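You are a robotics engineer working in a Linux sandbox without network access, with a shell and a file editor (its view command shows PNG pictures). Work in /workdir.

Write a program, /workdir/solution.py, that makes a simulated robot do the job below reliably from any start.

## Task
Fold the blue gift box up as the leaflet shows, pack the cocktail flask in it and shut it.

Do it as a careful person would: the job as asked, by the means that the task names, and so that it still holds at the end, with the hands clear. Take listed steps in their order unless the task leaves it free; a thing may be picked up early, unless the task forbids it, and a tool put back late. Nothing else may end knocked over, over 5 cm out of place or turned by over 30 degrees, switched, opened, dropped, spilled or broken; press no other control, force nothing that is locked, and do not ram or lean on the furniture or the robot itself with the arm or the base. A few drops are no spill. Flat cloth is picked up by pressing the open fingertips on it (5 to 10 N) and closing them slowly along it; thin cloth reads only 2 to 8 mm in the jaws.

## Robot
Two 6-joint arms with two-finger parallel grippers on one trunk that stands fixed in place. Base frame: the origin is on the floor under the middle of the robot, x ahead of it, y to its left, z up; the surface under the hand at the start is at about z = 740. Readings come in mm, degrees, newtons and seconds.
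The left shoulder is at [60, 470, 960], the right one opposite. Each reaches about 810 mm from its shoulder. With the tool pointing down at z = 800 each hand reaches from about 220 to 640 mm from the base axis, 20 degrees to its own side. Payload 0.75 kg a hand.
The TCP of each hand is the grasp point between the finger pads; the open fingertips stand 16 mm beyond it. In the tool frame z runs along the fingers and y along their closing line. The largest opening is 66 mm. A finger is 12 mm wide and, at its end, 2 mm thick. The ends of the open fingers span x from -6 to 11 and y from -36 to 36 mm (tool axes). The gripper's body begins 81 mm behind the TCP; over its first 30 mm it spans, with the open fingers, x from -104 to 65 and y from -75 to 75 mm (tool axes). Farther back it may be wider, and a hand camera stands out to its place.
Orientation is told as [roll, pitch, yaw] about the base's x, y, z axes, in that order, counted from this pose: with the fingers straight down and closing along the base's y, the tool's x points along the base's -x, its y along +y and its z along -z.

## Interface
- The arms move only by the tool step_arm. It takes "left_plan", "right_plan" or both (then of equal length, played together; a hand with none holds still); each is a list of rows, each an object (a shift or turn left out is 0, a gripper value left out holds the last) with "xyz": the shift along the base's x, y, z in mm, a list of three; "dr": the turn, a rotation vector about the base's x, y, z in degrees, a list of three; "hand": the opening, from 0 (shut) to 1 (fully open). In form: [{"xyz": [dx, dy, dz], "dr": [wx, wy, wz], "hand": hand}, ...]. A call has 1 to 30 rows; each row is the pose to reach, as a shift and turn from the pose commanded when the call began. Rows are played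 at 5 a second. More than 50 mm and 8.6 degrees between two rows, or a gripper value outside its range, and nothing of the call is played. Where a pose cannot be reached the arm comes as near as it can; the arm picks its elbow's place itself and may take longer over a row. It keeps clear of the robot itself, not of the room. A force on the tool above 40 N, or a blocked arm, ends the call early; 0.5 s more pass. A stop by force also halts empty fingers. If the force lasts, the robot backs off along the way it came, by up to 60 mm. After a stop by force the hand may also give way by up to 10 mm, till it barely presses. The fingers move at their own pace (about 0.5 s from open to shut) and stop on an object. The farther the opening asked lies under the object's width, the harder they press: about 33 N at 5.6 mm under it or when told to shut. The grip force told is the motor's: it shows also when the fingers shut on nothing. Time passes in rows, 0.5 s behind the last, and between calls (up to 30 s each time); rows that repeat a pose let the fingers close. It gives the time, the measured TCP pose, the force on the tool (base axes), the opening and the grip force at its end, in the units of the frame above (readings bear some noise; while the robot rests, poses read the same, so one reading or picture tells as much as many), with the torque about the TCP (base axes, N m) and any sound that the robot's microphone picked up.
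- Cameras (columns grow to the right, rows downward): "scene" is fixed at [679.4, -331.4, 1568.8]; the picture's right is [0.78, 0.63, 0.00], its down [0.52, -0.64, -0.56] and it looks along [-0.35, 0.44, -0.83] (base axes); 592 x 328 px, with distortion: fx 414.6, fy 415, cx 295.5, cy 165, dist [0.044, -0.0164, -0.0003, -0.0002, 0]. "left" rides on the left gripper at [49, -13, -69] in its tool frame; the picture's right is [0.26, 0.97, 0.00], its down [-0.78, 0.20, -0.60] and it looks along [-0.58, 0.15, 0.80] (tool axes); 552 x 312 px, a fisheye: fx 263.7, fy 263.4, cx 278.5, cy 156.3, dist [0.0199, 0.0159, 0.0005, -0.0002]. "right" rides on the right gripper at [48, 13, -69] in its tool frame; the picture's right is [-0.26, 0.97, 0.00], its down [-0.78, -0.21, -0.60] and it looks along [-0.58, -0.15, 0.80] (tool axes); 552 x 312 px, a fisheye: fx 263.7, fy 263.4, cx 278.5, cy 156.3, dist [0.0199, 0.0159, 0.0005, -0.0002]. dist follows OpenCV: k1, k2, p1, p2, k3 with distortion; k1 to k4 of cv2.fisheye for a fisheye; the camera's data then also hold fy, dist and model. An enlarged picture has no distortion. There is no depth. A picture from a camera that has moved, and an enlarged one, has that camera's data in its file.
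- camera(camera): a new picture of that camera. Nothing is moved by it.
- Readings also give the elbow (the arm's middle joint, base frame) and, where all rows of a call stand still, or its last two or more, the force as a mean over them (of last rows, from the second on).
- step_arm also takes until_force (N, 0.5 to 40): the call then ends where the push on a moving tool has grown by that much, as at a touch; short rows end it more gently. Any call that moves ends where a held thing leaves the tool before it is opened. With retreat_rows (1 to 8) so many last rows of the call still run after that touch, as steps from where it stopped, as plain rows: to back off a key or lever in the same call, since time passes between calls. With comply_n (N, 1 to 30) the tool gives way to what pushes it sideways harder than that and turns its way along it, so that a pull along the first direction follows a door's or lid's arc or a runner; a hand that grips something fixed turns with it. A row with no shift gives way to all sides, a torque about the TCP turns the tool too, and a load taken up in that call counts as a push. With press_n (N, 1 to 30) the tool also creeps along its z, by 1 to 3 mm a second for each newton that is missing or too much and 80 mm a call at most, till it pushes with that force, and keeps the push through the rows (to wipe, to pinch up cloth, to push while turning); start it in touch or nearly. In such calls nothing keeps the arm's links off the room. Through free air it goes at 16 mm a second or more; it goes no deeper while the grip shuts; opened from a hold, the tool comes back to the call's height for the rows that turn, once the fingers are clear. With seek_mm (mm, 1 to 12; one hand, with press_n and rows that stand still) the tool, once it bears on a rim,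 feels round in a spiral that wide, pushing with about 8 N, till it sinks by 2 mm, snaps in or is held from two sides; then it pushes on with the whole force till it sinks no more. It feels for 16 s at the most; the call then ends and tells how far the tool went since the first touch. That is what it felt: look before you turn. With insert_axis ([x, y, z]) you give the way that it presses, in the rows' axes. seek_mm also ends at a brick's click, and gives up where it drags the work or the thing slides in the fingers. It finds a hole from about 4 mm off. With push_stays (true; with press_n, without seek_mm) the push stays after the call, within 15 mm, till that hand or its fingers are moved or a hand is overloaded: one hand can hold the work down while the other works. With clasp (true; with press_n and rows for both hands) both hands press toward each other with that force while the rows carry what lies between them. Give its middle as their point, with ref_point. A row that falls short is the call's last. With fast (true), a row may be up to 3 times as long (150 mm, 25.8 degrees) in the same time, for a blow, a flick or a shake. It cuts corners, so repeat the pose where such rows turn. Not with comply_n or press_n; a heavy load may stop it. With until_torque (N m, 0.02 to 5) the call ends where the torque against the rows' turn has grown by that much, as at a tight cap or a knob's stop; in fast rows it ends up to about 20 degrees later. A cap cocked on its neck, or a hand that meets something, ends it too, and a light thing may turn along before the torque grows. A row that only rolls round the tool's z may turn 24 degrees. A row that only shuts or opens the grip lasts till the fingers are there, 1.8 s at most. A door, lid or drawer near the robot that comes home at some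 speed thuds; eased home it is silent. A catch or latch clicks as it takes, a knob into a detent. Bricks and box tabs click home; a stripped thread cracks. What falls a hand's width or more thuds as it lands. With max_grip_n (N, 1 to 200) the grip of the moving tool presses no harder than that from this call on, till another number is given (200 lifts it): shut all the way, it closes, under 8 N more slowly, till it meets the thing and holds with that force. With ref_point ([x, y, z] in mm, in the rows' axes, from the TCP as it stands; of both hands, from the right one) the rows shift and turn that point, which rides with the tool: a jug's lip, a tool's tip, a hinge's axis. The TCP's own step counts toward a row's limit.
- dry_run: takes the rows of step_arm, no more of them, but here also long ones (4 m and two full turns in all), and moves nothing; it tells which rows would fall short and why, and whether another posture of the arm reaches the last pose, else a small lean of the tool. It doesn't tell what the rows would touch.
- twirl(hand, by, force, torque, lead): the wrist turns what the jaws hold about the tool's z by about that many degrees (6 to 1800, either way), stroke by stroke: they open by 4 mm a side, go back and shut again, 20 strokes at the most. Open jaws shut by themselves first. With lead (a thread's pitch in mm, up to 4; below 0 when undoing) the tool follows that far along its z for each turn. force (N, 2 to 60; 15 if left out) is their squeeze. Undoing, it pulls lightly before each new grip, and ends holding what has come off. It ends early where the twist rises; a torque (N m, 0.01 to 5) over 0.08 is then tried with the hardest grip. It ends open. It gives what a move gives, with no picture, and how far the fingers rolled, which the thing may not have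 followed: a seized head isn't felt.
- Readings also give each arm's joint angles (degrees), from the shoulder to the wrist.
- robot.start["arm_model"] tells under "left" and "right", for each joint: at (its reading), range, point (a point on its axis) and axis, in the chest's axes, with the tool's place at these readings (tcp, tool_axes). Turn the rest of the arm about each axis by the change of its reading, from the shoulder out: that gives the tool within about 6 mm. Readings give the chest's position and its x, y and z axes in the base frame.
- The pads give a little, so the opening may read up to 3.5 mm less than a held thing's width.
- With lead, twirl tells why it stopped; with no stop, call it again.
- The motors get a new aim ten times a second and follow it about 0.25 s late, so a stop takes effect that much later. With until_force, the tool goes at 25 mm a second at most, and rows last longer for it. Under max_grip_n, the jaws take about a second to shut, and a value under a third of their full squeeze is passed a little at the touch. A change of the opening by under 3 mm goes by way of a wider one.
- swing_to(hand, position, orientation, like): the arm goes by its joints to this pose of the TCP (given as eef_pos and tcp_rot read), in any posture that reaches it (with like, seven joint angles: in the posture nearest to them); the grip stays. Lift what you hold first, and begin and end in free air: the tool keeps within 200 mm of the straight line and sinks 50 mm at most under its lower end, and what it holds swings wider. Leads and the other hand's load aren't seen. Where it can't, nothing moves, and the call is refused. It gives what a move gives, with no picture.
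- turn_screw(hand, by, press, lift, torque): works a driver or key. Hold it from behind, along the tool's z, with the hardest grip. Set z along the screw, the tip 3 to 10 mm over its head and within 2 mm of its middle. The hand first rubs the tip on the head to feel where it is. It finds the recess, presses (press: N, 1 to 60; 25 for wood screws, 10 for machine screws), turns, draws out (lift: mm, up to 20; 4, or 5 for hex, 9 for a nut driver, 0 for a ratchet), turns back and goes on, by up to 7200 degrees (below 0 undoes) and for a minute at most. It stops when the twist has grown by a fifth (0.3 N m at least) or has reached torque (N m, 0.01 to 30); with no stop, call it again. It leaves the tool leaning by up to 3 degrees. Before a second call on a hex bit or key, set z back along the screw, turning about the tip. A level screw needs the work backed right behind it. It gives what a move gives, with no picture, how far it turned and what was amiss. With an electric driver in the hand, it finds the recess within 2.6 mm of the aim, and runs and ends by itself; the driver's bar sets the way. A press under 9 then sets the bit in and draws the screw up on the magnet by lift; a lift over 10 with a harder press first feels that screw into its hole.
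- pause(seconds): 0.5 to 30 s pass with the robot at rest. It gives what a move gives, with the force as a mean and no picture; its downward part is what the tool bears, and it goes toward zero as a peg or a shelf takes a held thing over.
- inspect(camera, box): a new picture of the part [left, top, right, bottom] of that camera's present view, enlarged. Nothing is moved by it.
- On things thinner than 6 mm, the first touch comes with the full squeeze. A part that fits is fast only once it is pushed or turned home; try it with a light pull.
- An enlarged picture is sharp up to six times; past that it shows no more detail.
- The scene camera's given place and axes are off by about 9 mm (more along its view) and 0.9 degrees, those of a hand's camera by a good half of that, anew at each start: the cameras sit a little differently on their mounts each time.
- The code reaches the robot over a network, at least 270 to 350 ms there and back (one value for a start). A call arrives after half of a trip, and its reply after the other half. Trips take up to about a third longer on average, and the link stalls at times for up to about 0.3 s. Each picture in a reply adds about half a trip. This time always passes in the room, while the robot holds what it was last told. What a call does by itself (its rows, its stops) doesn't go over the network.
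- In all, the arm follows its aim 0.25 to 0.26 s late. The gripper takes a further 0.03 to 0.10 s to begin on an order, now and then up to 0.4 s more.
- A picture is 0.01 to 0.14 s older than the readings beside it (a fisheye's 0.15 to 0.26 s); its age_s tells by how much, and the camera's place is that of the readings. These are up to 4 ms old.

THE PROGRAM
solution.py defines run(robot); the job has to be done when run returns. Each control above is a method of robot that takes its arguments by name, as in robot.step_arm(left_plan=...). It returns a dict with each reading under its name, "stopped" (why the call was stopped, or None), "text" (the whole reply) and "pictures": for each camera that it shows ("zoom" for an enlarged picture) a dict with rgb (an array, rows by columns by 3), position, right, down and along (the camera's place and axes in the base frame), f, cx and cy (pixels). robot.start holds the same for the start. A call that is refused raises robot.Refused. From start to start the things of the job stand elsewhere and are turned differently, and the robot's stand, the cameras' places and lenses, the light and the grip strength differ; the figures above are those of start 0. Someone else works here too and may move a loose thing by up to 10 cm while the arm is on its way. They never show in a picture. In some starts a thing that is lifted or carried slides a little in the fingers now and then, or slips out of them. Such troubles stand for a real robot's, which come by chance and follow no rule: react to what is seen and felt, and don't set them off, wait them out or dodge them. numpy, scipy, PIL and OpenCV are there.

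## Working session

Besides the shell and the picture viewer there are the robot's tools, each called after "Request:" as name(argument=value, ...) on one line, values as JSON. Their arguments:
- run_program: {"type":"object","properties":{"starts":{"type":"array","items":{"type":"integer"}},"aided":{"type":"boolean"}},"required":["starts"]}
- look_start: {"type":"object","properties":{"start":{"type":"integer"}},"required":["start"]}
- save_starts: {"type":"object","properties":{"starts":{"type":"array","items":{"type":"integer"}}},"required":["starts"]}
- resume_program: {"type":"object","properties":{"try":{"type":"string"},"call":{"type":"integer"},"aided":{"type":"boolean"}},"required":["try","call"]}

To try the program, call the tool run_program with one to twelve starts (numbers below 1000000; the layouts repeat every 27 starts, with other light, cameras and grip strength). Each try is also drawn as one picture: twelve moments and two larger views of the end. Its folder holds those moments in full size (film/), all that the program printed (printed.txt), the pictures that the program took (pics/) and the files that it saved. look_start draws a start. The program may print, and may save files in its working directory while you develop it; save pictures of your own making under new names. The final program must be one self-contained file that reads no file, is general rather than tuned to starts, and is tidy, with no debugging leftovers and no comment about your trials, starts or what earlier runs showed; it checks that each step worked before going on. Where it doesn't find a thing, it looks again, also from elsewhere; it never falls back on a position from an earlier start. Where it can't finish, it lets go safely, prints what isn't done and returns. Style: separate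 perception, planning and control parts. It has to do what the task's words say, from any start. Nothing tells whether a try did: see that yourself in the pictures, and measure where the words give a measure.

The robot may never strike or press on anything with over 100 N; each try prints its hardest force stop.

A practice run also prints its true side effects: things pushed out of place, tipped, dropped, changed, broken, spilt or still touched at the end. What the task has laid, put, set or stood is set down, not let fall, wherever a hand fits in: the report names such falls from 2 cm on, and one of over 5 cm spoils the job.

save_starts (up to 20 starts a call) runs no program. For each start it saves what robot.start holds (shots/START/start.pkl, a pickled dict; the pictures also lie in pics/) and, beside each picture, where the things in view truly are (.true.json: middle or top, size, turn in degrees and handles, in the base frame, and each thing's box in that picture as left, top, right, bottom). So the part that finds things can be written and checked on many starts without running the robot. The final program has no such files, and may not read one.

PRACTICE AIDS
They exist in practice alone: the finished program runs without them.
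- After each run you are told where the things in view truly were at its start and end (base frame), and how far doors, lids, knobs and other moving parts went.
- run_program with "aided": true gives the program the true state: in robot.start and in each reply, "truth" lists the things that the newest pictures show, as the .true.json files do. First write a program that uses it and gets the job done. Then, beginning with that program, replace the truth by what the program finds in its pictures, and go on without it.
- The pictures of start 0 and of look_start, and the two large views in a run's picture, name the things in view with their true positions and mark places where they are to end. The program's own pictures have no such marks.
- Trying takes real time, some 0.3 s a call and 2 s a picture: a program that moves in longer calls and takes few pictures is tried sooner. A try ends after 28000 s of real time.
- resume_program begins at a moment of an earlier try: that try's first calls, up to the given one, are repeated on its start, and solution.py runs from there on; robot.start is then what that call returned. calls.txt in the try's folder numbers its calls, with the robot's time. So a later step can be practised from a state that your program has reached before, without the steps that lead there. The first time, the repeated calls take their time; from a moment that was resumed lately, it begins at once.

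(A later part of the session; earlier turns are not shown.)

```bash
cd /workdir; cat src/c_sight.py src/d1_space.py
```

```text
# ----------------------------------------------------------------------------
# Perception: pictures, and the poses of things in them
# ----------------------------------------------------------------------------
CAMERAS = ("scene", *HANDS)
MAP_CELLS = np.stack(np.meshgrid(np.arange(120, 800, 5.0), np.arange(-480, 620, 5.0), 0.0), -1)[:, :, 0]
LEAFLET_AREA = ((680, -150, -120), (680, 120, -90), (640, 380, -60), (420, 560, -30))


def smooth_step(values, low, high):
    return np.clip((values - low) / (high - low), 0, 1)


class View:
    """A picture, what its pixels show, and the pose of its camera."""

    def __init__(self, picture):
        self.lens = {key: value for key, value in picture.items() if key != "rgb"}
        u, _, v = np.linalg.svd(np.stack([picture["right"], picture["down"], picture["along"]], 1))
        self.position, self.axes = np.asarray(picture["position"], float), u @ v
        red, green, blue = np.moveaxis(cv2.GaussianBlur(picture["rgb"].astype("f4"), (0, 0), 0.8), 2, 0)
        total = red + green + blue + 25
        self.light = np.log(total)
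        self.cool = 1.5 * (blue - red) / total
        bright = smooth_step(total / np.percentile(total, 92), 0.30, 0.42)
        tinted = (green - red) / np.maximum(blue - red, 1)
        self.card = (smooth_step(self.cool, 0.10, 0.20) * smooth_step(tinted, 0.12, 0.25)
                     * smooth_step(tinted, 0.85, 0.75))
        self.turquoise = smooth_step((green - red) / total, 0.10, 0.15) * smooth_step(tinted, 0.8, 0.95) * bright
        wood = np.median(np.r_[self.cool[(self.cool < -0.1) & (bright > 0.5)], -0.2])
        self.table = smooth_step(self.cool, 0.4 * wood, 0.6 * wood) * smooth_step(total / np.percentile(total, 92), 0.22, 0.3)
        self.pale = bright * smooth_step(self.cool, 0.12, 0.07) * (1 - self.table)
        self.evidence = self.card - self.table
        self.coarse = cv2.resize(self.evidence, None, fx=0.5, fy=0.5, interpolation=cv2.INTER_AREA)

    def project(self, points, pose=None):
        position, axes = pose or (self.position, self.axes)
        local = (points - position) @ axes
        x, y, z = local[..., 0], local[..., 1], local[..., 2]
        lens, k = self.lens, self.lens.get("dist")
        if lens.get("model") == "fisheye":
            radius = np.hypot(x, y) + 1e-9
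            t = np.minimum(np.arctan2(radius, z), 1.5)
            scale = t * (1 + t ** 2 * (k[0] + t ** 2 * (k[1] + t ** 2 * (k[2] + t ** 2 * k[3])))) / radius
        else:
            scale = 1 / np.maximum(z, 1.0)
            if k is not None:
                r = np.minimum((x * x + y * y) * scale ** 2, 1.5)
                scale = scale * (1 + r * (k[0] + r * (k[1] + r * k[4])))
        return np.stack([lens["cx"] + lens["f"] * scale * x, lens["cy"] + lens.get("fy", lens["f"]) * scale * y], -1)

    def inside(self, pixels, margin=0):
        return np.all((pixels >= margin) & (pixels < np.array(self.card.shape[::-1]) - 1 - margin), axis=-1)

    def sample(self, image, points):
        pixels = self.project(points)
        index = np.clip(pixels + 0.5, 0, np.array(image.shape[::-1]) - 1).astype(int)
        return image[index[..., 1], index[..., 0]] * self.inside(pixels)

    def overlap(self, box):
        """Square millimetres of card, less those of table, that the box's outline covers."""
        mask = np.zeros(self.coarse.shape, np.uint8)
        for name, panel in PANELS.items():
            ring = np.clip(self.project(box.place(name, panel.ring)), -2000, 2000)
            cv2.fillPoly(mask, [np.round(4 * ring - 2).astype(np.int32)], 1, shift=3)
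        pixel = 2 * np.linalg.norm(box.frame.origin - self.position) / self.lens["f"]
        return float(cv2.sumElems(mask * self.coarse)[0]) * pixel ** 2


def search_frames(parts, middle, spread, count=8000):
    """The frame, within `spread` of `middle`, in which points show what they should, and its score.

    Each part is (view, image, points): the image tells how well each pixel suits these points."""
    def score(poses):
        c, s = cosd(poses[:, 2:]), sind(poses[:, 2:])
        total = np.zeros(len(poses))
        for view, image, points in parts:
            x, y, z = points.T
            world = np.stack([poses[:, :1] + c * x - s * y, poses[:, 1:2] + s * x + c * y, 0 * c + TABLE_Z + z], -1)
            total += view.sample(image, world.astype("f4")).mean(1)
        return total

    rng = np.random.default_rng(0)
    poses = middle + spread * rng.uniform(-1, 1, (count, 3))
    for keep, size in ((100, 20), (60, 12), (30, 7), (15, 4), (10, 2), (10, 1)):
        best = poses[np.argsort(-score(poses))[:keep]]
        poses = np.vstack([best, np.repeat(best, 900 // keep, 0) + size * vec(1, 1, 0.6) * rng.normal(size=(900 // keep * keep, 3))])
    scores = score(poses)
    order = np.argsort(-scores)[:20]
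    mean = poses[order[0]] + np.median(wrap(poses[order] - poses[order[0]]), 0)
    return Frame(mean[0], mean[1], wrap(mean[2])), float(scores[order[0]])


def search_box(views, box, spread):
    points = box.changed(frame=Frame(0, 0, 0)).points() - TABLE_Z * UP
    parts = [(view, view.evidence, points[::5]) for view in views]
    return box.changed(frame=search_frames(parts, box.frame.params(), vec(*spread))[0])


def from_above(views, image, z=0.0):
    """A map of the work area, a cell for each of MAP_CELLS: the most that any view's image shows there."""
    return np.max([view.sample(image(view), MAP_CELLS + (TABLE_Z + z) * UP) for view in views], 0).astype("f4")


def table_outline(views, standing):
    """The convex outline of the table top, as far as the views show it; `standing` are points known to be on it."""
    seen = sum(from_above([view], lambda v: v.table + v.card) > 0.5 for view in views) >= min(2, len(views) // 4 + 1)
    _, labels, stats, _ = cv2.connectedComponentsWithStats(cv2.morphologyEx(seen.astype("u1"), cv2.MORPH_OPEN, np.ones((9, 9))))
    large = 1 + np.flatnonzero(stats[1:, cv2.CC_STAT_AREA] > 0.25 * stats[1:, cv2.CC_STAT_AREA].max(initial=0))
    return cv2.convexHull(np.vstack([MAP_CELLS[np.isin(labels, large)], standing])[:, :2].astype("f4"))


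def search_flask(views, near=None, height=0.0):
    """The flask's frame (x towards its cap), by its turquoise top and white label, and how well it shows (0 to 1)."""
    top = FLASK_SIZE[2] + height
    if near is None:
        turquoise = from_above(views, lambda v: v.turquoise, top)
        spot = cv2.blur(turquoise, (15, 15)) - 2 * cv2.blur(turquoise, (45, 45))
        near = MAP_CELLS[np.unravel_index(spot.argmax(), spot.shape)]
    rim = np.vstack([grid(np.arange(-58, 25, 10), (-22.5, 22.5), top), grid((22, 30, 38), (-10, 0, 10), top)])
    label = grid(np.arange(-50, 12, 12), (-12, 0, 12), top)
    beside = np.vstack([grid(np.arange(-58, 25, 10), (-29.5, 29.5), top), grid((-66.5, 48), (-16, 0, 16), top)])
    parts = []
    for view in views:
        parts += [(view, view.turquoise - 0.3 * view.table, rim),
                  (view, 0.4 * (view.pale + 0.4 * view.turquoise - view.table), label),
                  (view, -0.5 * (view.turquoise + 0.6 * view.pale), beside)]
    frame = search_frames(parts, vec(near[0], near[1], 0), vec(45, 45, 180), 5000)[0]
    return frame, max(view.sample(view.turquoise, frame(rim)).mean() for view in views)


def search_leaflet(views):
    """The frame of the leaflet's stand (y away from its face), and how well it shows (0 to 1)."""
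    def on_face(xs, heights):
        return np.array([(x, np.interp(z, (0, LEAFLET_TOP[1]), (-LEAFLET_FOOT, LEAFLET_TOP[0])), z) for x in xs for z in heights])

    half = LEAFLET_WIDTH / 2
    drawings = np.vstack([on_face((88, 130, 175), (20, 58)), on_face((-155, -125, -20, 15), (50,)), on_face((-150, -110), (196,))])
    paper = np.vstack([on_face(np.linspace(5 - half, half - 5, 12), (4, 84)), on_face((8 - half, -68, 66, half - 8), (40, 130, 240))])
    around = np.vstack([grid(np.linspace(-half, half, 12), (-LEAFLET_FOOT - 8, -LEAFLET_FOOT - 30), 0),
                        on_face((-half - 12, half + 12), (0, 15, 30))])
    parts = []
    for view in views:
        parts += [(view, view.evidence, drawings), (view, view.pale - view.table - view.card, paper),
                  (view, view.table - view.pale, around)]
    frame = max((search_frames(parts, vec(*middle), vec(170, 170, 45), 4000) for middle in LEAFLET_AREA),
                key=lambda found: found[1])[0]
    return frame, max(min(view.sample(view.card, frame(drawings)).mean(), view.sample(view.pale, frame(paper)).mean())
                      for view in views)


class Edges:
    """Points on the rims of the box's panels, matched with the edges that a view shows near them."""

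    NAMES = np.concatenate([[name] * len(panel.rim) for name, panel in PANELS.items()])
    FLAT = np.vstack([panel.rim for panel in PANELS.values()])
    OUT = np.vstack([panel.normals for panel in PANELS.values()])

    def __init__(self, view, box, radius, inner=False):
        placements = [box.placement(name) for name in PANELS]
        self.panel = np.concatenate([[i] * len(panel.rim) for i, panel in enumerate(PANELS.values())])
        axes = np.array([p[0] for p in placements])[self.panel]
        self.view, self.flat = view, self.FLAT
        rays = self.points(box) - view.position
        far = np.linalg.norm(rays, axis=1)
        out, up = np.einsum("nij,nj->ni", axes, self.OUT), axes[:, :, 2]
        across = np.cross(rays, np.cross(up, out))
        across *= (np.sign((across * out).sum(1)) / (np.linalg.norm(across, axis=1) + 1e-9))[:, None]
        self.flat = self.FLAT + np.sign((across * up).sum(1))[:, None] * UP * CARD / 2
        points, scale = self.points(box), far / view.lens["f"]
        pixels = view.project(points)
        along = view.project(points + np.cross(up, out)) - pixels
        normal = along[:, ::-1] * (1, -1) / (np.linalg.norm(along, axis=1)[:, None] + 1e-9)
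        normal *= np.sign(((view.project(points + across) - pixels) * normal).sum(1))[:, None]
        behind = box.first_hit(view.position, points + across * np.maximum(3 * scale, 2.5)[:, None])
        seen = view.inside(pixels, 4) & (np.linalg.norm(along, axis=1) * scale > 0.25)
        outline = seen & np.isinf(behind)
        shift, found = np.zeros(len(points)), np.zeros(len(points), bool)
        reach = float(np.clip(radius / np.median(scale), 2, 45))
        shift[outline], found[outline], self.agreeing, self.known = self.outline_shifts(pixels[outline], normal[outline], reach)
        self.weight = np.where(outline, 1.0, 0.5)[found]
        self.outline = outline[found]
        self.panel, self.flat, self.normal, self.scale = self.panel[found], self.flat[found], normal[found], scale[found]
        self.pixels = (pixels + shift[:, None] * normal)[found]

    def profiles(self, image, pixels, normal, steps):
        at = pixels[:, None] + steps[:, None] * normal[:, None]
        return map_coordinates(image, [at[..., 1], at[..., 0]], order=1, cval=0.0)

    def outline_shifts(self, pixels, normal, reach):
        """How far outward the card gives way to something lighter, in pixels."""
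        view, steps = self.view, np.arange(-reach - 3.5, reach + 3.6, 0.5)
        card, clear, cool = (self.profiles(image, pixels, normal, steps)
                             for image in (view.card, view.table + view.pale, view.cool))
        fits = (card[:, :-14] > 0.5) & (clear[:, 14:] > 0.5)
        drop = (cool[:, 5:-9] - cool[:, 9:-5]) * fits * np.exp(-0.5 * (steps[7:-7] / reach) ** 2)
        best, rows = drop.argmax(1), np.arange(len(pixels))
        window = cool[rows[:, None], best[:, None] + np.arange(15)]
        share = np.clip((window - window[:, -1:]) / (window[:, :1] - window[:, -1:] + 1e-6), 0, 1)
        shift, found = steps[best] + 0.5 * (share.sum(1) - 0.5), drop[rows, best] > 0.03
        inner, outer = self.profiles(view.evidence, pixels, normal, vec(-5, 5)).T
        wrong = (inner < -0.5) | (outer > 0.5)
        right = (inner > 0.5) & (outer < -0.5)
        return shift, found, int(right.sum()), int((right | wrong).sum())

    def points(self, box):
        axes, origins = (np.array(part)[self.panel] for part in zip(*map(box.placement, PANELS)))
        return np.einsum("nij,nj->ni", axes, self.flat) + origins

    def misses(self, box, pose=None):
        """Millimetres between each rim point and its edge."""
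        return ((self.view.project(self.points(box), pose) - self.pixels) * self.normal).sum(1) * self.scale


def fit_edges(views, model, doubts, radii, start=None):
    """Fit the numbers of model(numbers) -> (box, camera poses) to the edges; they are about 0, give or take `doubts`."""
    numbers, steps = np.zeros(len(doubts)) if start is None else start.copy(), np.diag(np.minimum(doubts, 1.0) * 0.05)
    for radius in radii:
        box, poses = model(numbers)
        for view, pose in zip(views, poses):
            view.position, view.axes = pose
        edges = [Edges(view, box, radius) for view in views]

        def misses(values):
            state, cameras = model(values)
            return np.concatenate([e.misses(state, pose) for e, pose in zip(edges, cameras)])

        now = misses(numbers)
        slopes = np.stack([(misses(numbers + step) - now) / step.sum() for step in steps], 1)
        trust, change = np.concatenate([e.weight for e in edges]) / (1.0 + 0.3 * radius) ** 2, np.zeros(len(numbers))
        for width in (1.0, 0.6, 0.4, 0.3, 0.25, 0.25):
            weights = trust / (1 + ((now + slopes @ change) / (width * radius)) ** 2)
            normal = slopes.T @ (weights[:, None] * slopes) + np.diag(doubts ** -2.0)
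            change = -np.linalg.solve(normal, slopes.T @ (weights * now) + numbers / doubts ** 2)
        numbers = numbers + change
    return numbers, np.sqrt(np.diag(np.linalg.inv(normal))), edges


class Mounts:
    """What the readings leave out: the joints' offsets and how the cameras truly sit."""

    DOUBTS = np.r_[np.tile(np.r_[1.5, 1, 1, 3, 3, 3, 5, 5, 5, 0.5, 0.5, 0.5], 2), 10, 10, 15, 1, 1, 1]

    def __init__(self, numbers=None):
        self.numbers = np.zeros(len(self.DOUBTS)) if numbers is None else numbers

    def offset(self, hand):
        return np.radians(self.numbers[12 * HANDS.index(hand):][:6])

    def pose(self, shot, q=None):
        """The true pose of the camera that took a shot; or its pose at other joint readings."""
        if shot.camera == "scene":
            return shot.position + self.numbers[24:27], turn(self.numbers[27:]) @ shot.axes
        tip, axes = forward(shot.camera, (shot.q if q is None else q) + self.offset(shot.camera))
        shift, tilt = self.numbers[12 * HANDS.index(shot.camera) + 6:][:6].reshape(2, 3)
        return tip + axes @ (shot.position + shift), axes @ turn(tilt) @ shot.axes

    def view(self, shot):
        shot.view.position, shot.view.axes = self.pose(shot)
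        return shot.view


class Shot:
    """A picture with its camera's given pose: in the base frame for the scene camera, else in the hand's."""

    def __init__(self, camera, picture, arm=None):
        self.camera, self.view = camera, View(picture)
        self.position, self.axes = self.view.position, self.view.axes
        if arm:
            tip, axes = arm.read_pose
            self.q, self.position, self.axes = arm.q.copy(), (self.position - tip) @ axes, axes.T @ self.axes


def calibrate(shots, box, doubts=(30, 30, 6)):
    """Find the mounts, and the flat blank's place, from shots of it from many sides; and how well they agree."""
    def model(numbers):
        mounts = Mounts(numbers[3:])
        return box.changed(frame=Frame(*(box.frame.params() + numbers[:3]))), [mounts.pose(shot) for shot in shots]

    numbers, _, edges = fit_edges([shot.view for shot in shots], model, np.r_[doubts, Mounts.DOUBTS],
                                  (40, 30, 22, 16, 12, 8, 6, 4, 3, 2))
    return Mounts(numbers[3:]), model(numbers)[0], min((e.agreeing + 10) / (e.known + 10) for e in edges)


def agreement(views, box):
    """The share of the box's outline, of what is seen of it, that has card within and table without."""
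    edges = [Edges(view, box, 2) for view in views]
    return sum(e.agreeing for e in edges) / (sum(e.known for e in edges) + 5)


def locate_box(views, box, spread, loose):
    """The box as the views show it. It is known to `spread` (mm, mm, degrees), and its creases to `loose` (degrees)."""
    if spread[0] > 12:
        box = search_box(views, box, 2 * vec(*spread))
    for name, doubt in loose.items():
        if doubt > 8:
            angles = box.angles[name] + doubt * np.linspace(-2.5, 2.5, 15)
            scores = [sum(view.overlap(box.changed({name: a})) for view in views) - 60 * ((a - box.angles[name]) / doubt) ** 2
                      for a in angles]
            box = box.changed({name: angles[np.argmax(scores)]})
    poses = [(view.position, view.axes) for view in views]

    def model(numbers):
        return box.changed({name: box.angles[name] + turned for name, turned in zip(loose, numbers[3:])},
                           Frame(*(box.frame.params() + numbers[:3]))), poses

    numbers, doubts, _ = fit_edges(views, model, np.r_[spread, list(loose.values())], (14, 10, 7, 5, 3.5, 2.5))
    return model(numbers)[0], doubts


class Eyes:
    """Takes the pictures."""

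    def __init__(self, rig):
        self.rig, self.mounts = rig, Mounts()
        self.first = {camera: Shot(camera, rig.reply["pictures"][camera], rig.arms.get(camera)) for camera in CAMERAS}

    def shot(self, camera):
        return Shot(camera, self.rig.call("camera", camera=camera)["pictures"][camera], self.rig.arms.get(camera))

    def zoom(self, points, margin=40.0):
        """An enlarged shot of the scene round these points."""
        view = self.mounts.view(self.first["scene"])
        pixels, size = view.project(points), vec(*view.card.shape[::-1])
        rim = margin * view.lens["f"] / np.linalg.norm(points.mean(0) - view.position)
        low, high = np.clip(pixels.min(0) - rim, 0, size - 40), np.clip(pixels.max(0) + rim, 40, size)
        reply = self.rig.call("inspect", camera="scene", box=[int(v) for v in (*low, *high)])
        return Shot("scene", reply["pictures"]["zoom"])

    def sees(self, hand, points):
        """Whether a good part of the points lies in the view of the hand's camera."""
        shot = self.first[hand]
        pixels = shot.view.project(points, self.mounts.pose(shot, self.rig.arms[hand].q))
        return shot.view.inside(pixels).mean() > 0.15

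    def views(self, points, margin=40.0):
        """New views of these points from all cameras that have them in sight."""
        shots = [self.zoom(points, margin)] + [self.shot(hand) for hand in HANDS if self.sees(hand, points)]
        return [self.mounts.view(shot) for shot in shots]


# ----------------------------------------------------------------------------
# Planning: the shape of the arms, and ways through free space
# ----------------------------------------------------------------------------
HAND_BLOCKS = [((-20, -76, -118), (30, 76, -94)), ((38, -24, -112), (66, 24, -84)),
               ((-115, -26, -160), (-62, 26, -116)), ((-70, -30, -150), (30, 30, -116)),
               ((-28, -34, -235), (28, 34, -118))]
ROBOT_BLOCKS = [((-400, -700, 855), (182, 700, 915)), ((-400, -150, 0), (120, 150, 855))]
ARM_RADIUS = 34.0
BENT_WRIST = np.radians(25)
NO_ROOM = -99.0


class Way:
    """A waypoint: true fingertip pose, finger gap (mm) and the force (N) to push with.

    The force acts at the point `at`. With `rest` the command no longer leads the joints' friction."""

    def __init__(self, tip=None, axes=None, gap=None, push=(0, 0, 0), at=None, rest=False, rows=1):
        self.tip, self.axes, self.gap, self.rest, self.rows = tip, axes, gap, rest, rows
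        self.push = np.r_[push, np.zeros(3) if at is None else np.cross(at - tip, push)]


@lru_cache(None)
def hand_blocks(gap):
    """The hand as blocks in its tool axes, from the point between the fingertips."""
    blocks = list(HAND_BLOCKS)
    for near, far in ((0, 8), (8, 18), (18, 30), (30, 46), (46, 66), (66, 94)):
        inner, outer = gap / 2 + 0.08 * near, gap / 2 + min(2 + 0.42 * far, 26)
        width = min(5.5 + 0.32 * far, 28)
        blocks += [((-width, inner, -far), (width, outer, -near)), ((-width, -outer, -far), (width, -inner, -near))]
    return np.array(blocks, float)


@lru_cache(None)
def hand_points(gap):
    points = []
    for low, high in hand_blocks(gap):
        lines = [np.linspace(a, b, int((b - a) / 30) + 2) for a, b in zip(low, high)]
        points.append(np.stack(np.meshgrid(*lines), -1).reshape(-1, 3))
    return np.vstack(points)


def block_distance(points, blocks):
    blocks = np.asarray(blocks, float)
    beyond = np.maximum(blocks[:, 0] - points[:, None], points[:, None] - blocks[:, 1])
    return float((np.linalg.norm(np.maximum(beyond, 0), axis=2) + np.minimum(beyond.max(2), 0)).min())


class Shape:
    """The room that an arm takes up at true joint angles q."""

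    def __init__(self, hand, q, gap):
        elbow, wrist, self.tip, self.axes, _ = chain(hand, q)
        self.gap = 6 * int(round(gap / 6))
        self.spine = np.linspace(wrist, elbow, 9)
        self.points = self.tip + hand_points(self.gap) @ self.axes.T

    def distance(self, points, limit=60.0):
        """Distance to a cloud of points, up to `limit`."""
        if not len(points):
            return limit
        limit = min(limit, cdist(points, self.spine).min() - ARM_RADIUS)
        local = (points - self.tip) @ self.axes
        near = local[np.all(np.abs(local - (-25, 0, -118)) < vec(90, 76, 118) + max(limit, 0), axis=1)]
        return min(limit, block_distance(near, hand_blocks(self.gap))) if len(near) else limit

    def distance_to_arm(self, other):
        return min(self.distance(other.points), other.distance(self.points),
                   cdist(self.spine, other.spine).min() - 2 * ARM_RADIUS)

    def distance_to_robot(self):
        return min(block_distance(self.points, ROBOT_BLOCKS), block_distance(self.spine, ROBOT_BLOCKS) - ARM_RADIUS)

    def height(self):
        return self.points[:, 2].min() - TABLE_Z


def posture(hand, tip, axes, bend=1):
    """True joint angles for a pose, the wrist bent down (1) or up (-1), well within all limits; or None."""
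    q = inverse(hand, tip, axes, vec(0, 0, 1.5, 0, 1.2, 0))
    if q is None:
        return None
    if q[4] * bend < 0:
        q[3:] = q[3] + np.pi, -q[4], q[5] + np.pi
    q[[3, 5]] = (q[[3, 5]] + np.pi) % (2 * np.pi) - np.pi
    return q if joint_room(q) > 0 else None


def joint_room(q):
    """Degrees to the nearest joint limit or to the straight wrist."""
    return np.degrees(min((q - SAFE_MIN).min(), (SAFE_MAX - q).min(), abs(q[4]) - STRAIGHT_WRIST))


def joint_line(hand, start, end, step=38.0, swivel=7.0):
    """Joint angles from start (left out) to end, a row of the robot apart."""
    if start[4] * end[4] < 0 and np.abs(end - start)[[0, 1, 2, 3, 5]].max() > 1e-9:
        before, after = (start + (end - start) * start[4] / (start[4] - end[4]) for _ in range(2))
        before[4], after[4] = np.sign(start[4]) * BENT_WRIST, np.sign(end[4]) * BENT_WRIST
        return joint_line(hand, start, before) + joint_line(hand, before, after) + joint_line(hand, after, end)
    poses = [forward(hand, q) for q in np.linspace(start, end, 7)]
    pace = max(max(np.linalg.norm(b[0] - a[0]) / step, np.linalg.norm(turn_of(b[1] @ a[1].T)) / swivel)
               for a, b in zip(poses, poses[1:]))
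    count = max(6 * pace, np.degrees(np.abs(end - start).max()) / 12)
    return list(np.linspace(start, end, int(count) + 2)[1:])


def plan_route(hand, start, end, gap, other, things, load=None):
    """A way in joint space that keeps clear of the other arm, the robot, the table and the things."""
    def room(q):
        shape = Shape(hand, q, gap)
        loaded = 60.0 if load is None else cdist(shape.tip + load @ shape.axes.T, things).min()
        return vec(shape.height(), shape.distance_to_robot(), shape.distance_to_arm(other), shape.distance(things), loaded)

    def shifted(q, shift):
        tip, axes = forward(hand, q)
        found = posture(hand, tip + shift, axes, np.sign(q[4]))
        return q if found is None or np.abs(found - q).max() > 1.2 else found

    wanted = vec(30, 15, 30, 22, 28)
    ends = [(forward(hand, q)[0], np.minimum(room(q) - 2.0, wanted)) for q in (start, end)]

    def clear(q):
        tip = forward(hand, q)[0]
        least = np.min([need + 0.1 * max(np.linalg.norm(tip - at) - 30, 0) for at, need in ends] + [wanted], 0)
        return np.all(room(q) >= least)

    homeward = unit((shoulder_of(hand) - forward(hand, end)[0]) * (0, 1, 0))
    routes = [[]] + [[shifted(start, a * UP + b * homeward), shifted(end, a * UP + b * homeward)]
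                     for a, b in ((35, 0), (70, 0), (40, 70), (120, 40), (70, 140), (190, 100))]
    rng = np.random.default_rng(0)
    for _ in range(120):
        vias = [shifted(q, rng.uniform((-60, -90, 0), (90, 90, 200)) + 50 * homeward) for q in (start, end)]
        middle = (vias[0] + vias[1]) / 2 + rng.normal(0, 0.25, 6) - vec(0, 0.2, 0, 0, 0, 0)
        middle[4] = np.sign(end[4]) * max(middle[4] * np.sign(end[4]), 1.2 * BENT_WRIST)
        routes.append([vias[0], np.clip(middle, SAFE_MIN, SAFE_MAX), vias[1]])
    for vias in routes:
        stops = [start] + vias + [end]
        line = [q for a, b in zip(stops, stops[1:]) for q in joint_line(hand, a, b)]
        if all(clear(q) for q in line[::3] + line[1::3] + line[2::3]):
            return line
    return None


def clearance(hand, ways, things, bend=1, enough=10.0):
    """The least room (mm, or degrees of a joint) that the arm has along the waypoints."""
    q, room = posture(hand, ways[0].tip, ways[0].axes, bend), enough
    joints, gap = [], 0
    for way in ways:
        q = None if q is None else inverse(hand, way.tip, way.axes, q)
        if q is None or joint_room(q) < -3:
            return NO_ROOM
        gap = gap if way.gap is None else way.gap
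        joints.append((q, gap))
    for q, gap in joints:
        shape = Shape(hand, q, gap)
        body = shape.points[(shape.points - shape.tip) @ shape.axes[:, 2] < -30]
        room = min(room, body[:, 2].min() - TABLE_Z - 3, shape.distance_to_robot() - 10, shape.distance(things, room),
                   joint_room(q) + 3)
    return room
```

```bash
cd /workdir; cat src/d2_plans.py
```

```text
# ----------------------------------------------------------------------------
# Planning: the moves of the job. A plan is a list of steps: (name, waypoints or a finger gap)
# ----------------------------------------------------------------------------
def stance(frame, lean_x, lean_y, azimuth):
    """Tool axes for a hand leaning towards the frame's X and Y, its camera side towards the azimuth."""
    z = -vec(np.tan(np.radians(lean_x)), np.tan(np.radians(lean_y)), 1)
    return frame.axes @ tool_axes(z, x=vec(cosd(azimuth), sind(azimuth), 0))


def plan_room(hand, plan, things, enough=10.0, bend=1):
    return clearance(hand, [way for _, ways in plan if isinstance(ways, list) for way in ways], things, bend, enough)


def view_way(hand, target, azimuth, elevation, distance, roll=0.0):
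    """The pose from which the hand's camera looks at the target, over the fingers."""
    sight = -vec(cosd(elevation) * cosd(azimuth), cosd(elevation) * sind(azimuth), sind(elevation))
    camera, aim = vec(48.5, -13 * SIDE[hand], -69 - TIP), vec(-0.45, 0.12 * SIDE[hand], 0.88)
    axes = tool_axes(sight, x=-UP) @ rot_z(np.radians(roll)) @ tool_axes(aim, x=vec(1, 0, 0)).T
    return Way(target - distance * sight - axes @ camera, axes, MAX_GAP)


def press_plan(box, hand, x, y, pose, gap, force):
    """Set the fingertips on the card and press."""
    point, axes = box.frame(x, y, CARD), stance(box.frame, *pose)
    return [("start", [Way(point + 10 * UP - 60 * axes[:, 2], axes, gap)]), ("near", [Way(point + 11 * UP, axes)]),
            ("touch", [Way(point + UP, axes, rows=2), Way(point + UP, axes, push=-force * UP, rest=True, rows=2)])]


class Pinch:
    """The ways of a hand that lifts a flat ear: one finger presses before its crease, the other takes its edge up."""

    SPARE = 4.0

    def __init__(self, box, hand, wall):
        panel, self.roll = PANELS["%s %s ear" % (hand, wall)], -SIDE[hand]
        self.hinge, self.out = box.frame(*panel.hinge[:2], 0), box.frame.dir(panel.outward)
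        self.inner, self.tilt = panel.length + self.SPARE - MAX_GAP, 42.0 if wall == "back" else 45.0

    def way(self, lean, along, z, span=MAX_GAP, force=0.0, **more):
        axes = tool_axes(-self.out * sind(lean) - UP * cosd(lean), y=self.out * self.roll)
        inner = self.hinge + along * self.out + z * UP
        return Way(inner + axes[:, 1] * self.roll * span / 2, axes, push=-force * UP, at=inner, **more)

    def along(self, arm):
        """Where the inner finger is, outward from the crease."""
        tip, axes = arm.pose
        return (tip - axes[:, 1] * self.roll * arm.gap / 2 - self.hinge) @ self.out

    def steps(self):
        way, inner = self.way, self.inner
        return [("start", [way(3, inner, 66, gap=MAX_GAP)]), ("near", [way(3, inner, 22)]), ("near", [way(3, inner, 7)]),
                ("tilt", [way(-self.tilt, inner, 3, 45, gap=45)])]


def pinch_plan(box, hand, wall):
    return Pinch(box, hand, wall).steps()


EAR_GRIP = 18.0
WALL_TURNS = (0, 20, 40, 60, 80, 90, 100, 110, 120, 130, 140, 170)
EAR_TURNS = {"back": (55, 39, 29, 17, 4, -10, -28, -45, -58, -66, -72, -74),
             "front": (50, 40, 30, 22, 10, 0, -12, -25, -26, -28, -32, -36)}


def ear_grip(box, hand, wall, angle, back=0.0, below=0.0, **more):
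    """The pose of a hand on its ear of a wall that is folded by this angle."""
    ear, sx, sy = "%s %s ear" % (hand, wall), 1 if wall == "back" else -1, SIDE[hand]
    axes, origin = box.changed({wall + " wall": angle, ear: np.interp(angle, WALL_TURNS, EAR_TURNS[wall])}).placement(ear)
    z = -vec(sx * sind(30), sy * cosd(30), 0)
    tip = vec(sx * 84.5, sy * (85 + EAR_GRIP), CARD / 2 - below) - back * z
    return Way(axes @ tip + origin, axes @ tool_axes(z, y=-sx * sy * UP), **more)


def wall_plan(box, hand, wall):
    """Raise a wall by its ear and take it far beyond the right angle, since the crease springs back."""
    def way(angle, **more):
        return ear_grip(box, hand, wall, angle, **more)

    def sweep(first, last, force):
        return [way(a, push=-force * UP) for a in np.linspace(first, last, abs(last - first) // 6 + 2)[1:]]

    now = int(np.clip(box.angles[wall + " wall"], 0, 66))
    return [("start", [way(now, back=36, below=5, gap=50 if wall == "back" else 45)]),
            ("near", [way(now, back=30, below=5)]), ("near", [way(now, back=24, below=4)]), ("in", [way(now, back=9, below=3)]),
            ("gripped", [way(now, back=4, gap=16, rows=2), way(now, gap=0, rows=4)]),
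            ("raised", sweep(now, 72, 0)), ("over", sweep(72, 120, 3) + sweep(120, 142, 4)), ("back", sweep(138, 110, 3)),
            ("off", [way(110, gap=30, rows=2), way(110, back=60)])]


def wall_room_plan(box, hand, wall):
    return [(name, ways[::-3][::-1]) for name, ways in wall_plan(box, hand, wall) if name not in ("near", "back")]


def ear_plan(box, hand, wall, pose, peak=134.0):
    """Push an ear in with the fingertips, low and far from its crease, well past the right angle."""
    s, inward, frame = SIDE[hand], 1 if wall == "front" else -1, box.frame
    slant, axes = 16 * cosd(box.angles[wall + " wall"]), stance(frame, pose[0], s * pose[1], s * pose[2])

    def way(x, y, z=17.0, **more):
        return Way(frame(inward * (x - slant - 51.5), s * (85 + y), z), axes, 0, **more)

    def on_ear(angle, **more):
        c, n = cosd(angle), sind(angle)
        push = (1.2 + angle / 120) * frame.dir(inward * c, -s * n, -0.6 * (angle > 60))
        return way(34 * n - 5 * c, 34 * c + 5 * n, push=push, **more)

    behind = min(box.angles["%s %s ear" % (hand, wall)], 0)
    start, end = way(-22 + 44 * sind(behind), 35 * cosd(behind)), way(30, 28)
    return [("start", [Way(start.tip - 45 * axes[:, 2], axes, 0)]), ("near", [start]),
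            ("half", [way(-6 + 34 * sind(behind), 34 * cosd(behind)), way(-6, 36), way(8, 37)] + [on_ear(a) for a in (40, 55, 70)]),
            ("in", [on_ear(a) for a in np.linspace(80, peak, 7)]),
            ("held", [on_ear(peak, rest=True, rows=20)]),
            ("off", [on_ear(a) for a in (peak - 20, 100)] + [end, Way(end.tip - 45 * axes[:, 2], axes, 0)])]


def front_grip(frame, hand, angle, lean, azimuth, back=0.0, **more):
    """The pose of a hand that holds the front wall, which stands at this angle, on its own side."""
    axes = frame.axes @ turn((0, angle - 90, 0)) @ stance(Frame(0, 0, 0), 0, SIDE[hand] * lean, azimuth)
    tip = Box(frame, {"front wall": angle}).place("front wall", (-79.5, SIDE[hand] * 45, CARD / 2))
    return Way(tip - back * axes[:, 2], axes, **more)


def front_grip_plan(box, hand, lean, azimuth):
    def way(**more):
        return front_grip(box.frame, hand, box.angles["front wall"], lean, azimuth, **more)

    return [("start", [way(back=55, gap=34)]), ("near", [way()]), ("gripped", 0)]


def front_hold_plan(box, hand, lean, azimuth):
    """All that a hand does while it holds the front wall."""
    return [("held", [front_grip(box.frame, hand, angle, lean + more, azimuth, gap=0) for angle, more in ((76, 0), (76, 10), (93, 0))])]


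def panel_grip(box, name, x, y, slant, flip, back=0.0, **more):
    """A grip across a panel at (x, y) of the flat blank, the hand coming from the lid's end and from that side."""
    axes, origin = box.placement(name)
    z = -vec(cosd(slant), np.sign(y) * sind(slant), 0)
    return Way(axes @ (vec(x, y, CARD / 2) - back * z) + origin, axes @ tool_axes(z, y=flip * UP), **more)


def draw_plan(box, hand, slant, flip):
    def way(angle, **more):
        return panel_grip(box.changed({"back wall": angle}), "lid", 170, SIDE[hand] * 80, slant, flip, **more)

    now = box.angles["back wall"]
    return [("start", [way(now, back=70, gap=40)]), ("near", [way(now)]), ("gripped", 0),
            ("drawn", [way(86, rows=3), way(93, push=-3 * UP, rows=2), way(92, push=-10 * UP, rows=3)])]


def side_grip_plan(box, hand, lean, azimuth):
    tip, axes = box.frame(-12, SIDE[hand] * 85, 29), stance(box.frame, lean, 0, azimuth)
    return [("start", [Way(tip - 65 * axes[:, 2], axes, 30)]), ("near", [Way(tip, axes, 30)]), ("gripped", 0)]


FLASK_GRIP = -10.0


def pick_plan(flask, lean, side, twist, flip):
    """Take the flask across its width."""
    axes = stance(Frame(0, 0, flask.heading + twist), lean, side, flip)
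    tip = flask(FLASK_GRIP, 0, 8 + 0.4 * abs(side))

    def way(back, lift, gap=None):
        return Way(tip - back * axes[:, 2] + lift * UP, axes, gap)

    return [("start", [way(35, 40, MAX_GAP)]), ("near", [way(28, 0)]), ("down", [way(0, 0)]), ("gripped", 0), ("up", [way(0, 80)])]


def put_plan(flask, lean, side, twist, flip):
    axes = stance(flask, lean, side, flip)

    def way(lift, **more):
        return Way(flask(FLASK_GRIP, 0, 8 + 0.4 * abs(side) + lift), axes, **more)

    return [("start", [way(70)]), ("down", [way(12), way(-2, rows=3)]), ("free", MAX_GAP), ("up", [way(70)])]


def nudge_plan(flask, hand, end, lean, flip):
    """Hook the shut fingers behind one end of the flask and draw it towards the shoulder."""
    home = unit((shoulder_of(hand) - flask.origin) * (1, 1, 0))
    far = -np.sign(home @ flask.axes[:, 1])
    facing = Frame(0, 0, np.degrees(np.arctan2(home[1], home[0])))
    hook = flask(54, far * 9, 7) if end > 0 else flask(-52, far * FLASK_SIZE[1] / 2, 7)
    pull = unit(home - far * flask.axes[:, 1])

    def way(along, lift):
        return Way(hook + along * pull + lift * UP, stance(facing, lean - 0.2 * (along + 24), 0, flip), 0)

    return [("start", [way(-20, 70)]), ("near", [way(-24, 25)]), ("down", [way(-24, 3)]),
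            ("drawn", [way(0, 1), way(30, 0), way(60, 0)]), ("up", [way(45, 8), way(45, 70)])]


def pack_plan(box, lean, flip):
    """Lay the flask in the box, the hand tilted away from the lid."""
    heading = -90 * np.sign(lean)
    level = stance(Frame(0, 0, heading), lean, 0, flip)

    def way(x, z, tilt, **more):
        return Way(box.frame(x, FLASK_GRIP * sind(heading), z), box.frame.axes @ turn((0, -tilt, 0)) @ level, **more)

    return [("start", [way(-25, 95, 18)]), ("near", [way(-10, 72, 18)]), ("in", [way(-2, 50, 16), way(2, 34, 13)]),
            ("down", [way(4, 17, 10, rows=3)]), ("free", 59),
            ("out", [way(3, 34, 12), way(0, 52, 16), way(-10, 72, 18), way(-35, 110, 18)])]


class Wing:
    """The ways of a hand that pushes a wing of the lid round."""

    def __init__(self, box, hand, lean, azimuth):
        self.frame, self.side, self.lean, self.azimuth = box.frame, SIDE[hand], lean, azimuth
        self.now, self.hinge = (box.frame.local(b.place("lid", (148, self.side * 77.3, CARD / 2)))
                                for b in (box, box.changed({"back wall": 91, "lid": 2})))

    def way(self, x, y, angle, back=0.0, **more):
        axes = stance(self.frame, np.interp(angle, (0, 150), (6, -32)), self.side * self.lean, self.azimuth)
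        return Way(self.frame(self.hinge + vec(-x, self.side * y, 0)) - back * axes[:, 2], axes, 0, **more)

    def normal(self, angle):
        return self.frame.dir(-cosd(angle), -self.side * sind(angle), 0)

    def on(self, angle, force, **more):
        c, n, reach = cosd(angle), sind(angle), np.interp(angle, (12, 50), (23, 29))
        return self.way(reach * n - 5 * c + 6 * min(c, 0), reach * c + 5 * n, angle, push=force * self.normal(angle), **more)

    def plan(self, peak=170.0):
        behind = self.hinge[0] - self.now[0] - 20
        return [("start", [self.way(behind, 24, 0, back=45)]), ("near", [self.way(behind, 24, 0)]),
                ("round", [self.on(a, 3) for a in np.linspace(12, peak, 8)]),
                ("held", [self.on(peak, 2.5, rest=True, rows=20)]),
                ("off", [self.on(a, 1) for a in (peak - 20, 110)] + [self.way(30, 22, 90), self.way(30, 22, 90, back=45)])]


def tuck_plan(box, hand, slant, flip, peak=108.0):
    def way(state, **more):
        return panel_grip(state, "tuck flap", 216, SIDE[hand] * 12, slant, flip, **more)

    def folded(tuck, force, **more):
        return way(box.changed({"back wall": 91, "lid": -1 - tuck / 15, "tuck flap": tuck}), push=-force * UP, **more)

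    return [("start", [way(box, back=80, gap=44)]), ("near", [way(box)]), ("gripped", 0),
            ("half", [way(box, push=-5 * UP, rows=2)] + [folded(a, 9) for a in (0, 15, 30, 45, 60)]),
            ("folded", [folded(a, 9) for a in np.linspace(72, peak, 4)] + [folded(peak, 9, rows=8)]),
            ("back", [folded(90, 9), folded(72, 5), folded(56, 0)]), ("free", 26), ("off", [folded(56, 0, back=60)])]


class Corner:
    """The ways of a hand whose fingers straddle the crease between the lid and its tuck flap."""

    def __init__(self, box, hand, slant):
        self.box, self.side, self.slant = box, SIDE[hand], slant

    def state(self, lid, tuck):
        return self.box.changed({"back wall": 91, "lid": lid - 1, "tuck flap": tuck})

    def way(self, point, lean, span, finger, back=0.0, **more):
        """The rear (1) or the front (-1) fingertip is at the point."""
        frame = self.box.frame
        axes = frame.axes @ turn((0, lean, 0)) @ tool_axes(-vec(0, self.side * sind(self.slant), cosd(self.slant)), y=vec(1, 0, 0))
        edge_of_tip = 5.5 * sind(self.slant) * frame.dir(sind(lean), 0, cosd(lean))
        return Way(point - finger * axes[:, 1] * span / 2 + edge_of_tip - back * axes[:, 2], axes, **more)

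    def on_tuck(self, state, reach, lean, span, **more):
        return self.way(state.place("tuck flap", (202 + reach, 0, -0.5)), lean, span, -1, **more)

    def on_lid(self, state, reach, lean, span, **more):
        return self.way(state.place("lid", (202 - reach, 0, -0.5)), lean, span, 1, **more)

    def plan(self, tuck=104.0, reach=37.0):
        ends = [self.state(0, tuck).place(name, (202 + d, 0, -0.5)) for name, d in (("lid", 2 - reach), ("tuck flap", reach))]
        chord = self.box.frame.axes.T @ (ends[0] - ends[1])
        span, slope = np.linalg.norm(chord), np.degrees(np.arctan2(-chord[2], chord[0]))

        def pushed(lid, angle, force):
            return self.on_tuck(self.state(lid, angle), reach, slope - 22, span, push=-force * UP)

        def gripped(lid):
            return self.on_tuck(self.state(lid, tuck), reach, slope - lid, span, push=-2 * UP)

        def pressed(lid, lean, force, **more):
            return self.on_lid(self.state(lid, 0), reach - 2, lean, span, push=-force * UP, **more)

        rest = self.box.angles["tuck flap"]
        return [("start", [self.on_tuck(self.box, reach, slope - 22, span, back=45, gap=span)]),
                ("near", [self.on_tuck(self.box, reach, slope - 22, span, back=6)]),
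                ("down", [pushed(1, rest + 6, 1), pushed(6, 75, 2), pushed(12, 88, 3)]),
                ("down", [pushed(18, 98, 3.5), pushed(22, tuck, 3.5)]),
                ("leaning", [gripped(a) for a in (30, 38)]),
                ("leaning", [gripped(a) for a in (46, 54)]),
                ("entering", [gripped(a) for a in (59, 63)]),
                ("entered", [gripped(a) for a in (67, 71)]),
                ("loose", [pressed(74, -18, 4), pressed(78, -2, 5)]),
                ("shut", [pressed(84, 8, 6), pressed(90, 10, 9, rows=3)]),
                ("held", [pressed(90, 10, 9, rest=True, rows=28)]),
                ("off", [pressed(87, 10, 0, rows=3), pressed(87, 10, 0, back=70)])]


class SideFlap:
    """The ways of a hand that works on a side flap."""

    def __init__(self, box, hand, x, lean_x, azimuth):
        self.box, self.hand, self.x, self.lean_x, self.azimuth = box, hand, x, lean_x, azimuth

    def on(self, rise, bend, curl, reach):
        """A point on the inner wall's outer face, for given angles of the flap's three creases."""
        names = [self.hand + " " + part for part in ("outer wall", "wall top", "inner wall")]
        box = self.box.changed(dict(zip(names, (rise, bend, curl))))
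        return box.place(names[2], (self.x, SIDE[self.hand] * (146.1 + reach), -0.5))

    def at(self, y, z):
        return self.box.frame(self.x, SIDE[self.hand] * y, z)

    def way(self, point, lean, span, finger, push=(0, 0), **more):
        """The outer (1) or the inner (-1) fingertip is at the point."""
        s, frame = SIDE[self.hand], self.box.frame
        axes = frame.axes @ turn((-s * lean, 0, 0)) @ stance(Frame(0, 0, 0), self.lean_x * (1 - lean / 80), 0, self.azimuth)
        across = axes[:, 1] * np.sign(axes[:, 1] @ frame.dir(0, s, 0))
        return Way(point - finger * across * span / 2, axes, span, frame.dir(0, s * push[0], push[1]), **more)

    def raising(self):
        way, on, at = self.way, self.on, self.at
        return [("start", [way(at(235, 60), 52, 66, 1)]),
                ("near", [way(at(212, 12), 52, 66, 1)]),
                ("under", [way(at(168, 10), 52, 66, 1)]),
                ("lift", [way(on(a, 2, 2, 22), 52, 66, 1, rows=3) for a in (10, 18)]),
                ("half", [way(on(a, 3, 3, 24), 50, 66, 1, (-1, 1)) for a in (28, 38, 50)]),
                ("up", [way(on(a, 5, 4, 26), 46, 66, 1, (-2, 0)) for a in (64, 78, 90)]),
                ("curl", [way(on(91, b, 10, 26), 44, 66, 1, (-5, -1)) for b in (15, 28, 42)]),
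                ("curl", [way(on(91, 56, c, 25), 40, 66, 1, (-3, -3)) for c in (14, 30, 45)]),
                ("wait", [way(on(91, 56, 45, 25), 40, 66, 1, (-2, -3), rest=True, rows=8)]),
                ("loose", [way(on(*a, 26), 46, 66, 1) for a in ((85, 40, 28), (65, 28, 20), (40, 22, 14))]),
                ("away", [way(at(190, 90), 48, 66, 1)])]

    def rolling(self):
        way, on, at = self.way, self.on, self.at
        return [("start", [way(at(185, 90), 40, 26, -1)]),
                ("near", [way(at(160, 50), 38, 26, -1)]),
                ("up again", [way(on(a, b, c, 10), 36, 26, -1, (-2, 0))
                              for a, b, c in ((40, 28, 22), (55, 30, 24), (70, 32, 26), (82, 34, 28), (91, 36, 30))]),
                ("bend", [way(on(91, 52, 34, 11), 26, 26, -1, (-3, -7))]),
                ("bend", [way(on(90, 70, 36, 12), 16, 26, -1, (-2, -9))]),
                ("bend", [way(on(90, 86, 38, 16), 8, 26, -1, (-1, -7))]),
                ("down", [way(at(91, 38), 3, 26, 1, (0, -5), rows=2)]),
                ("down", [way(at(91, 27), 0, 26, 1, (0, -3), rows=2)]),
                ("low", [way(at(92, 16), 0, 26, 1, rows=3)])]
```

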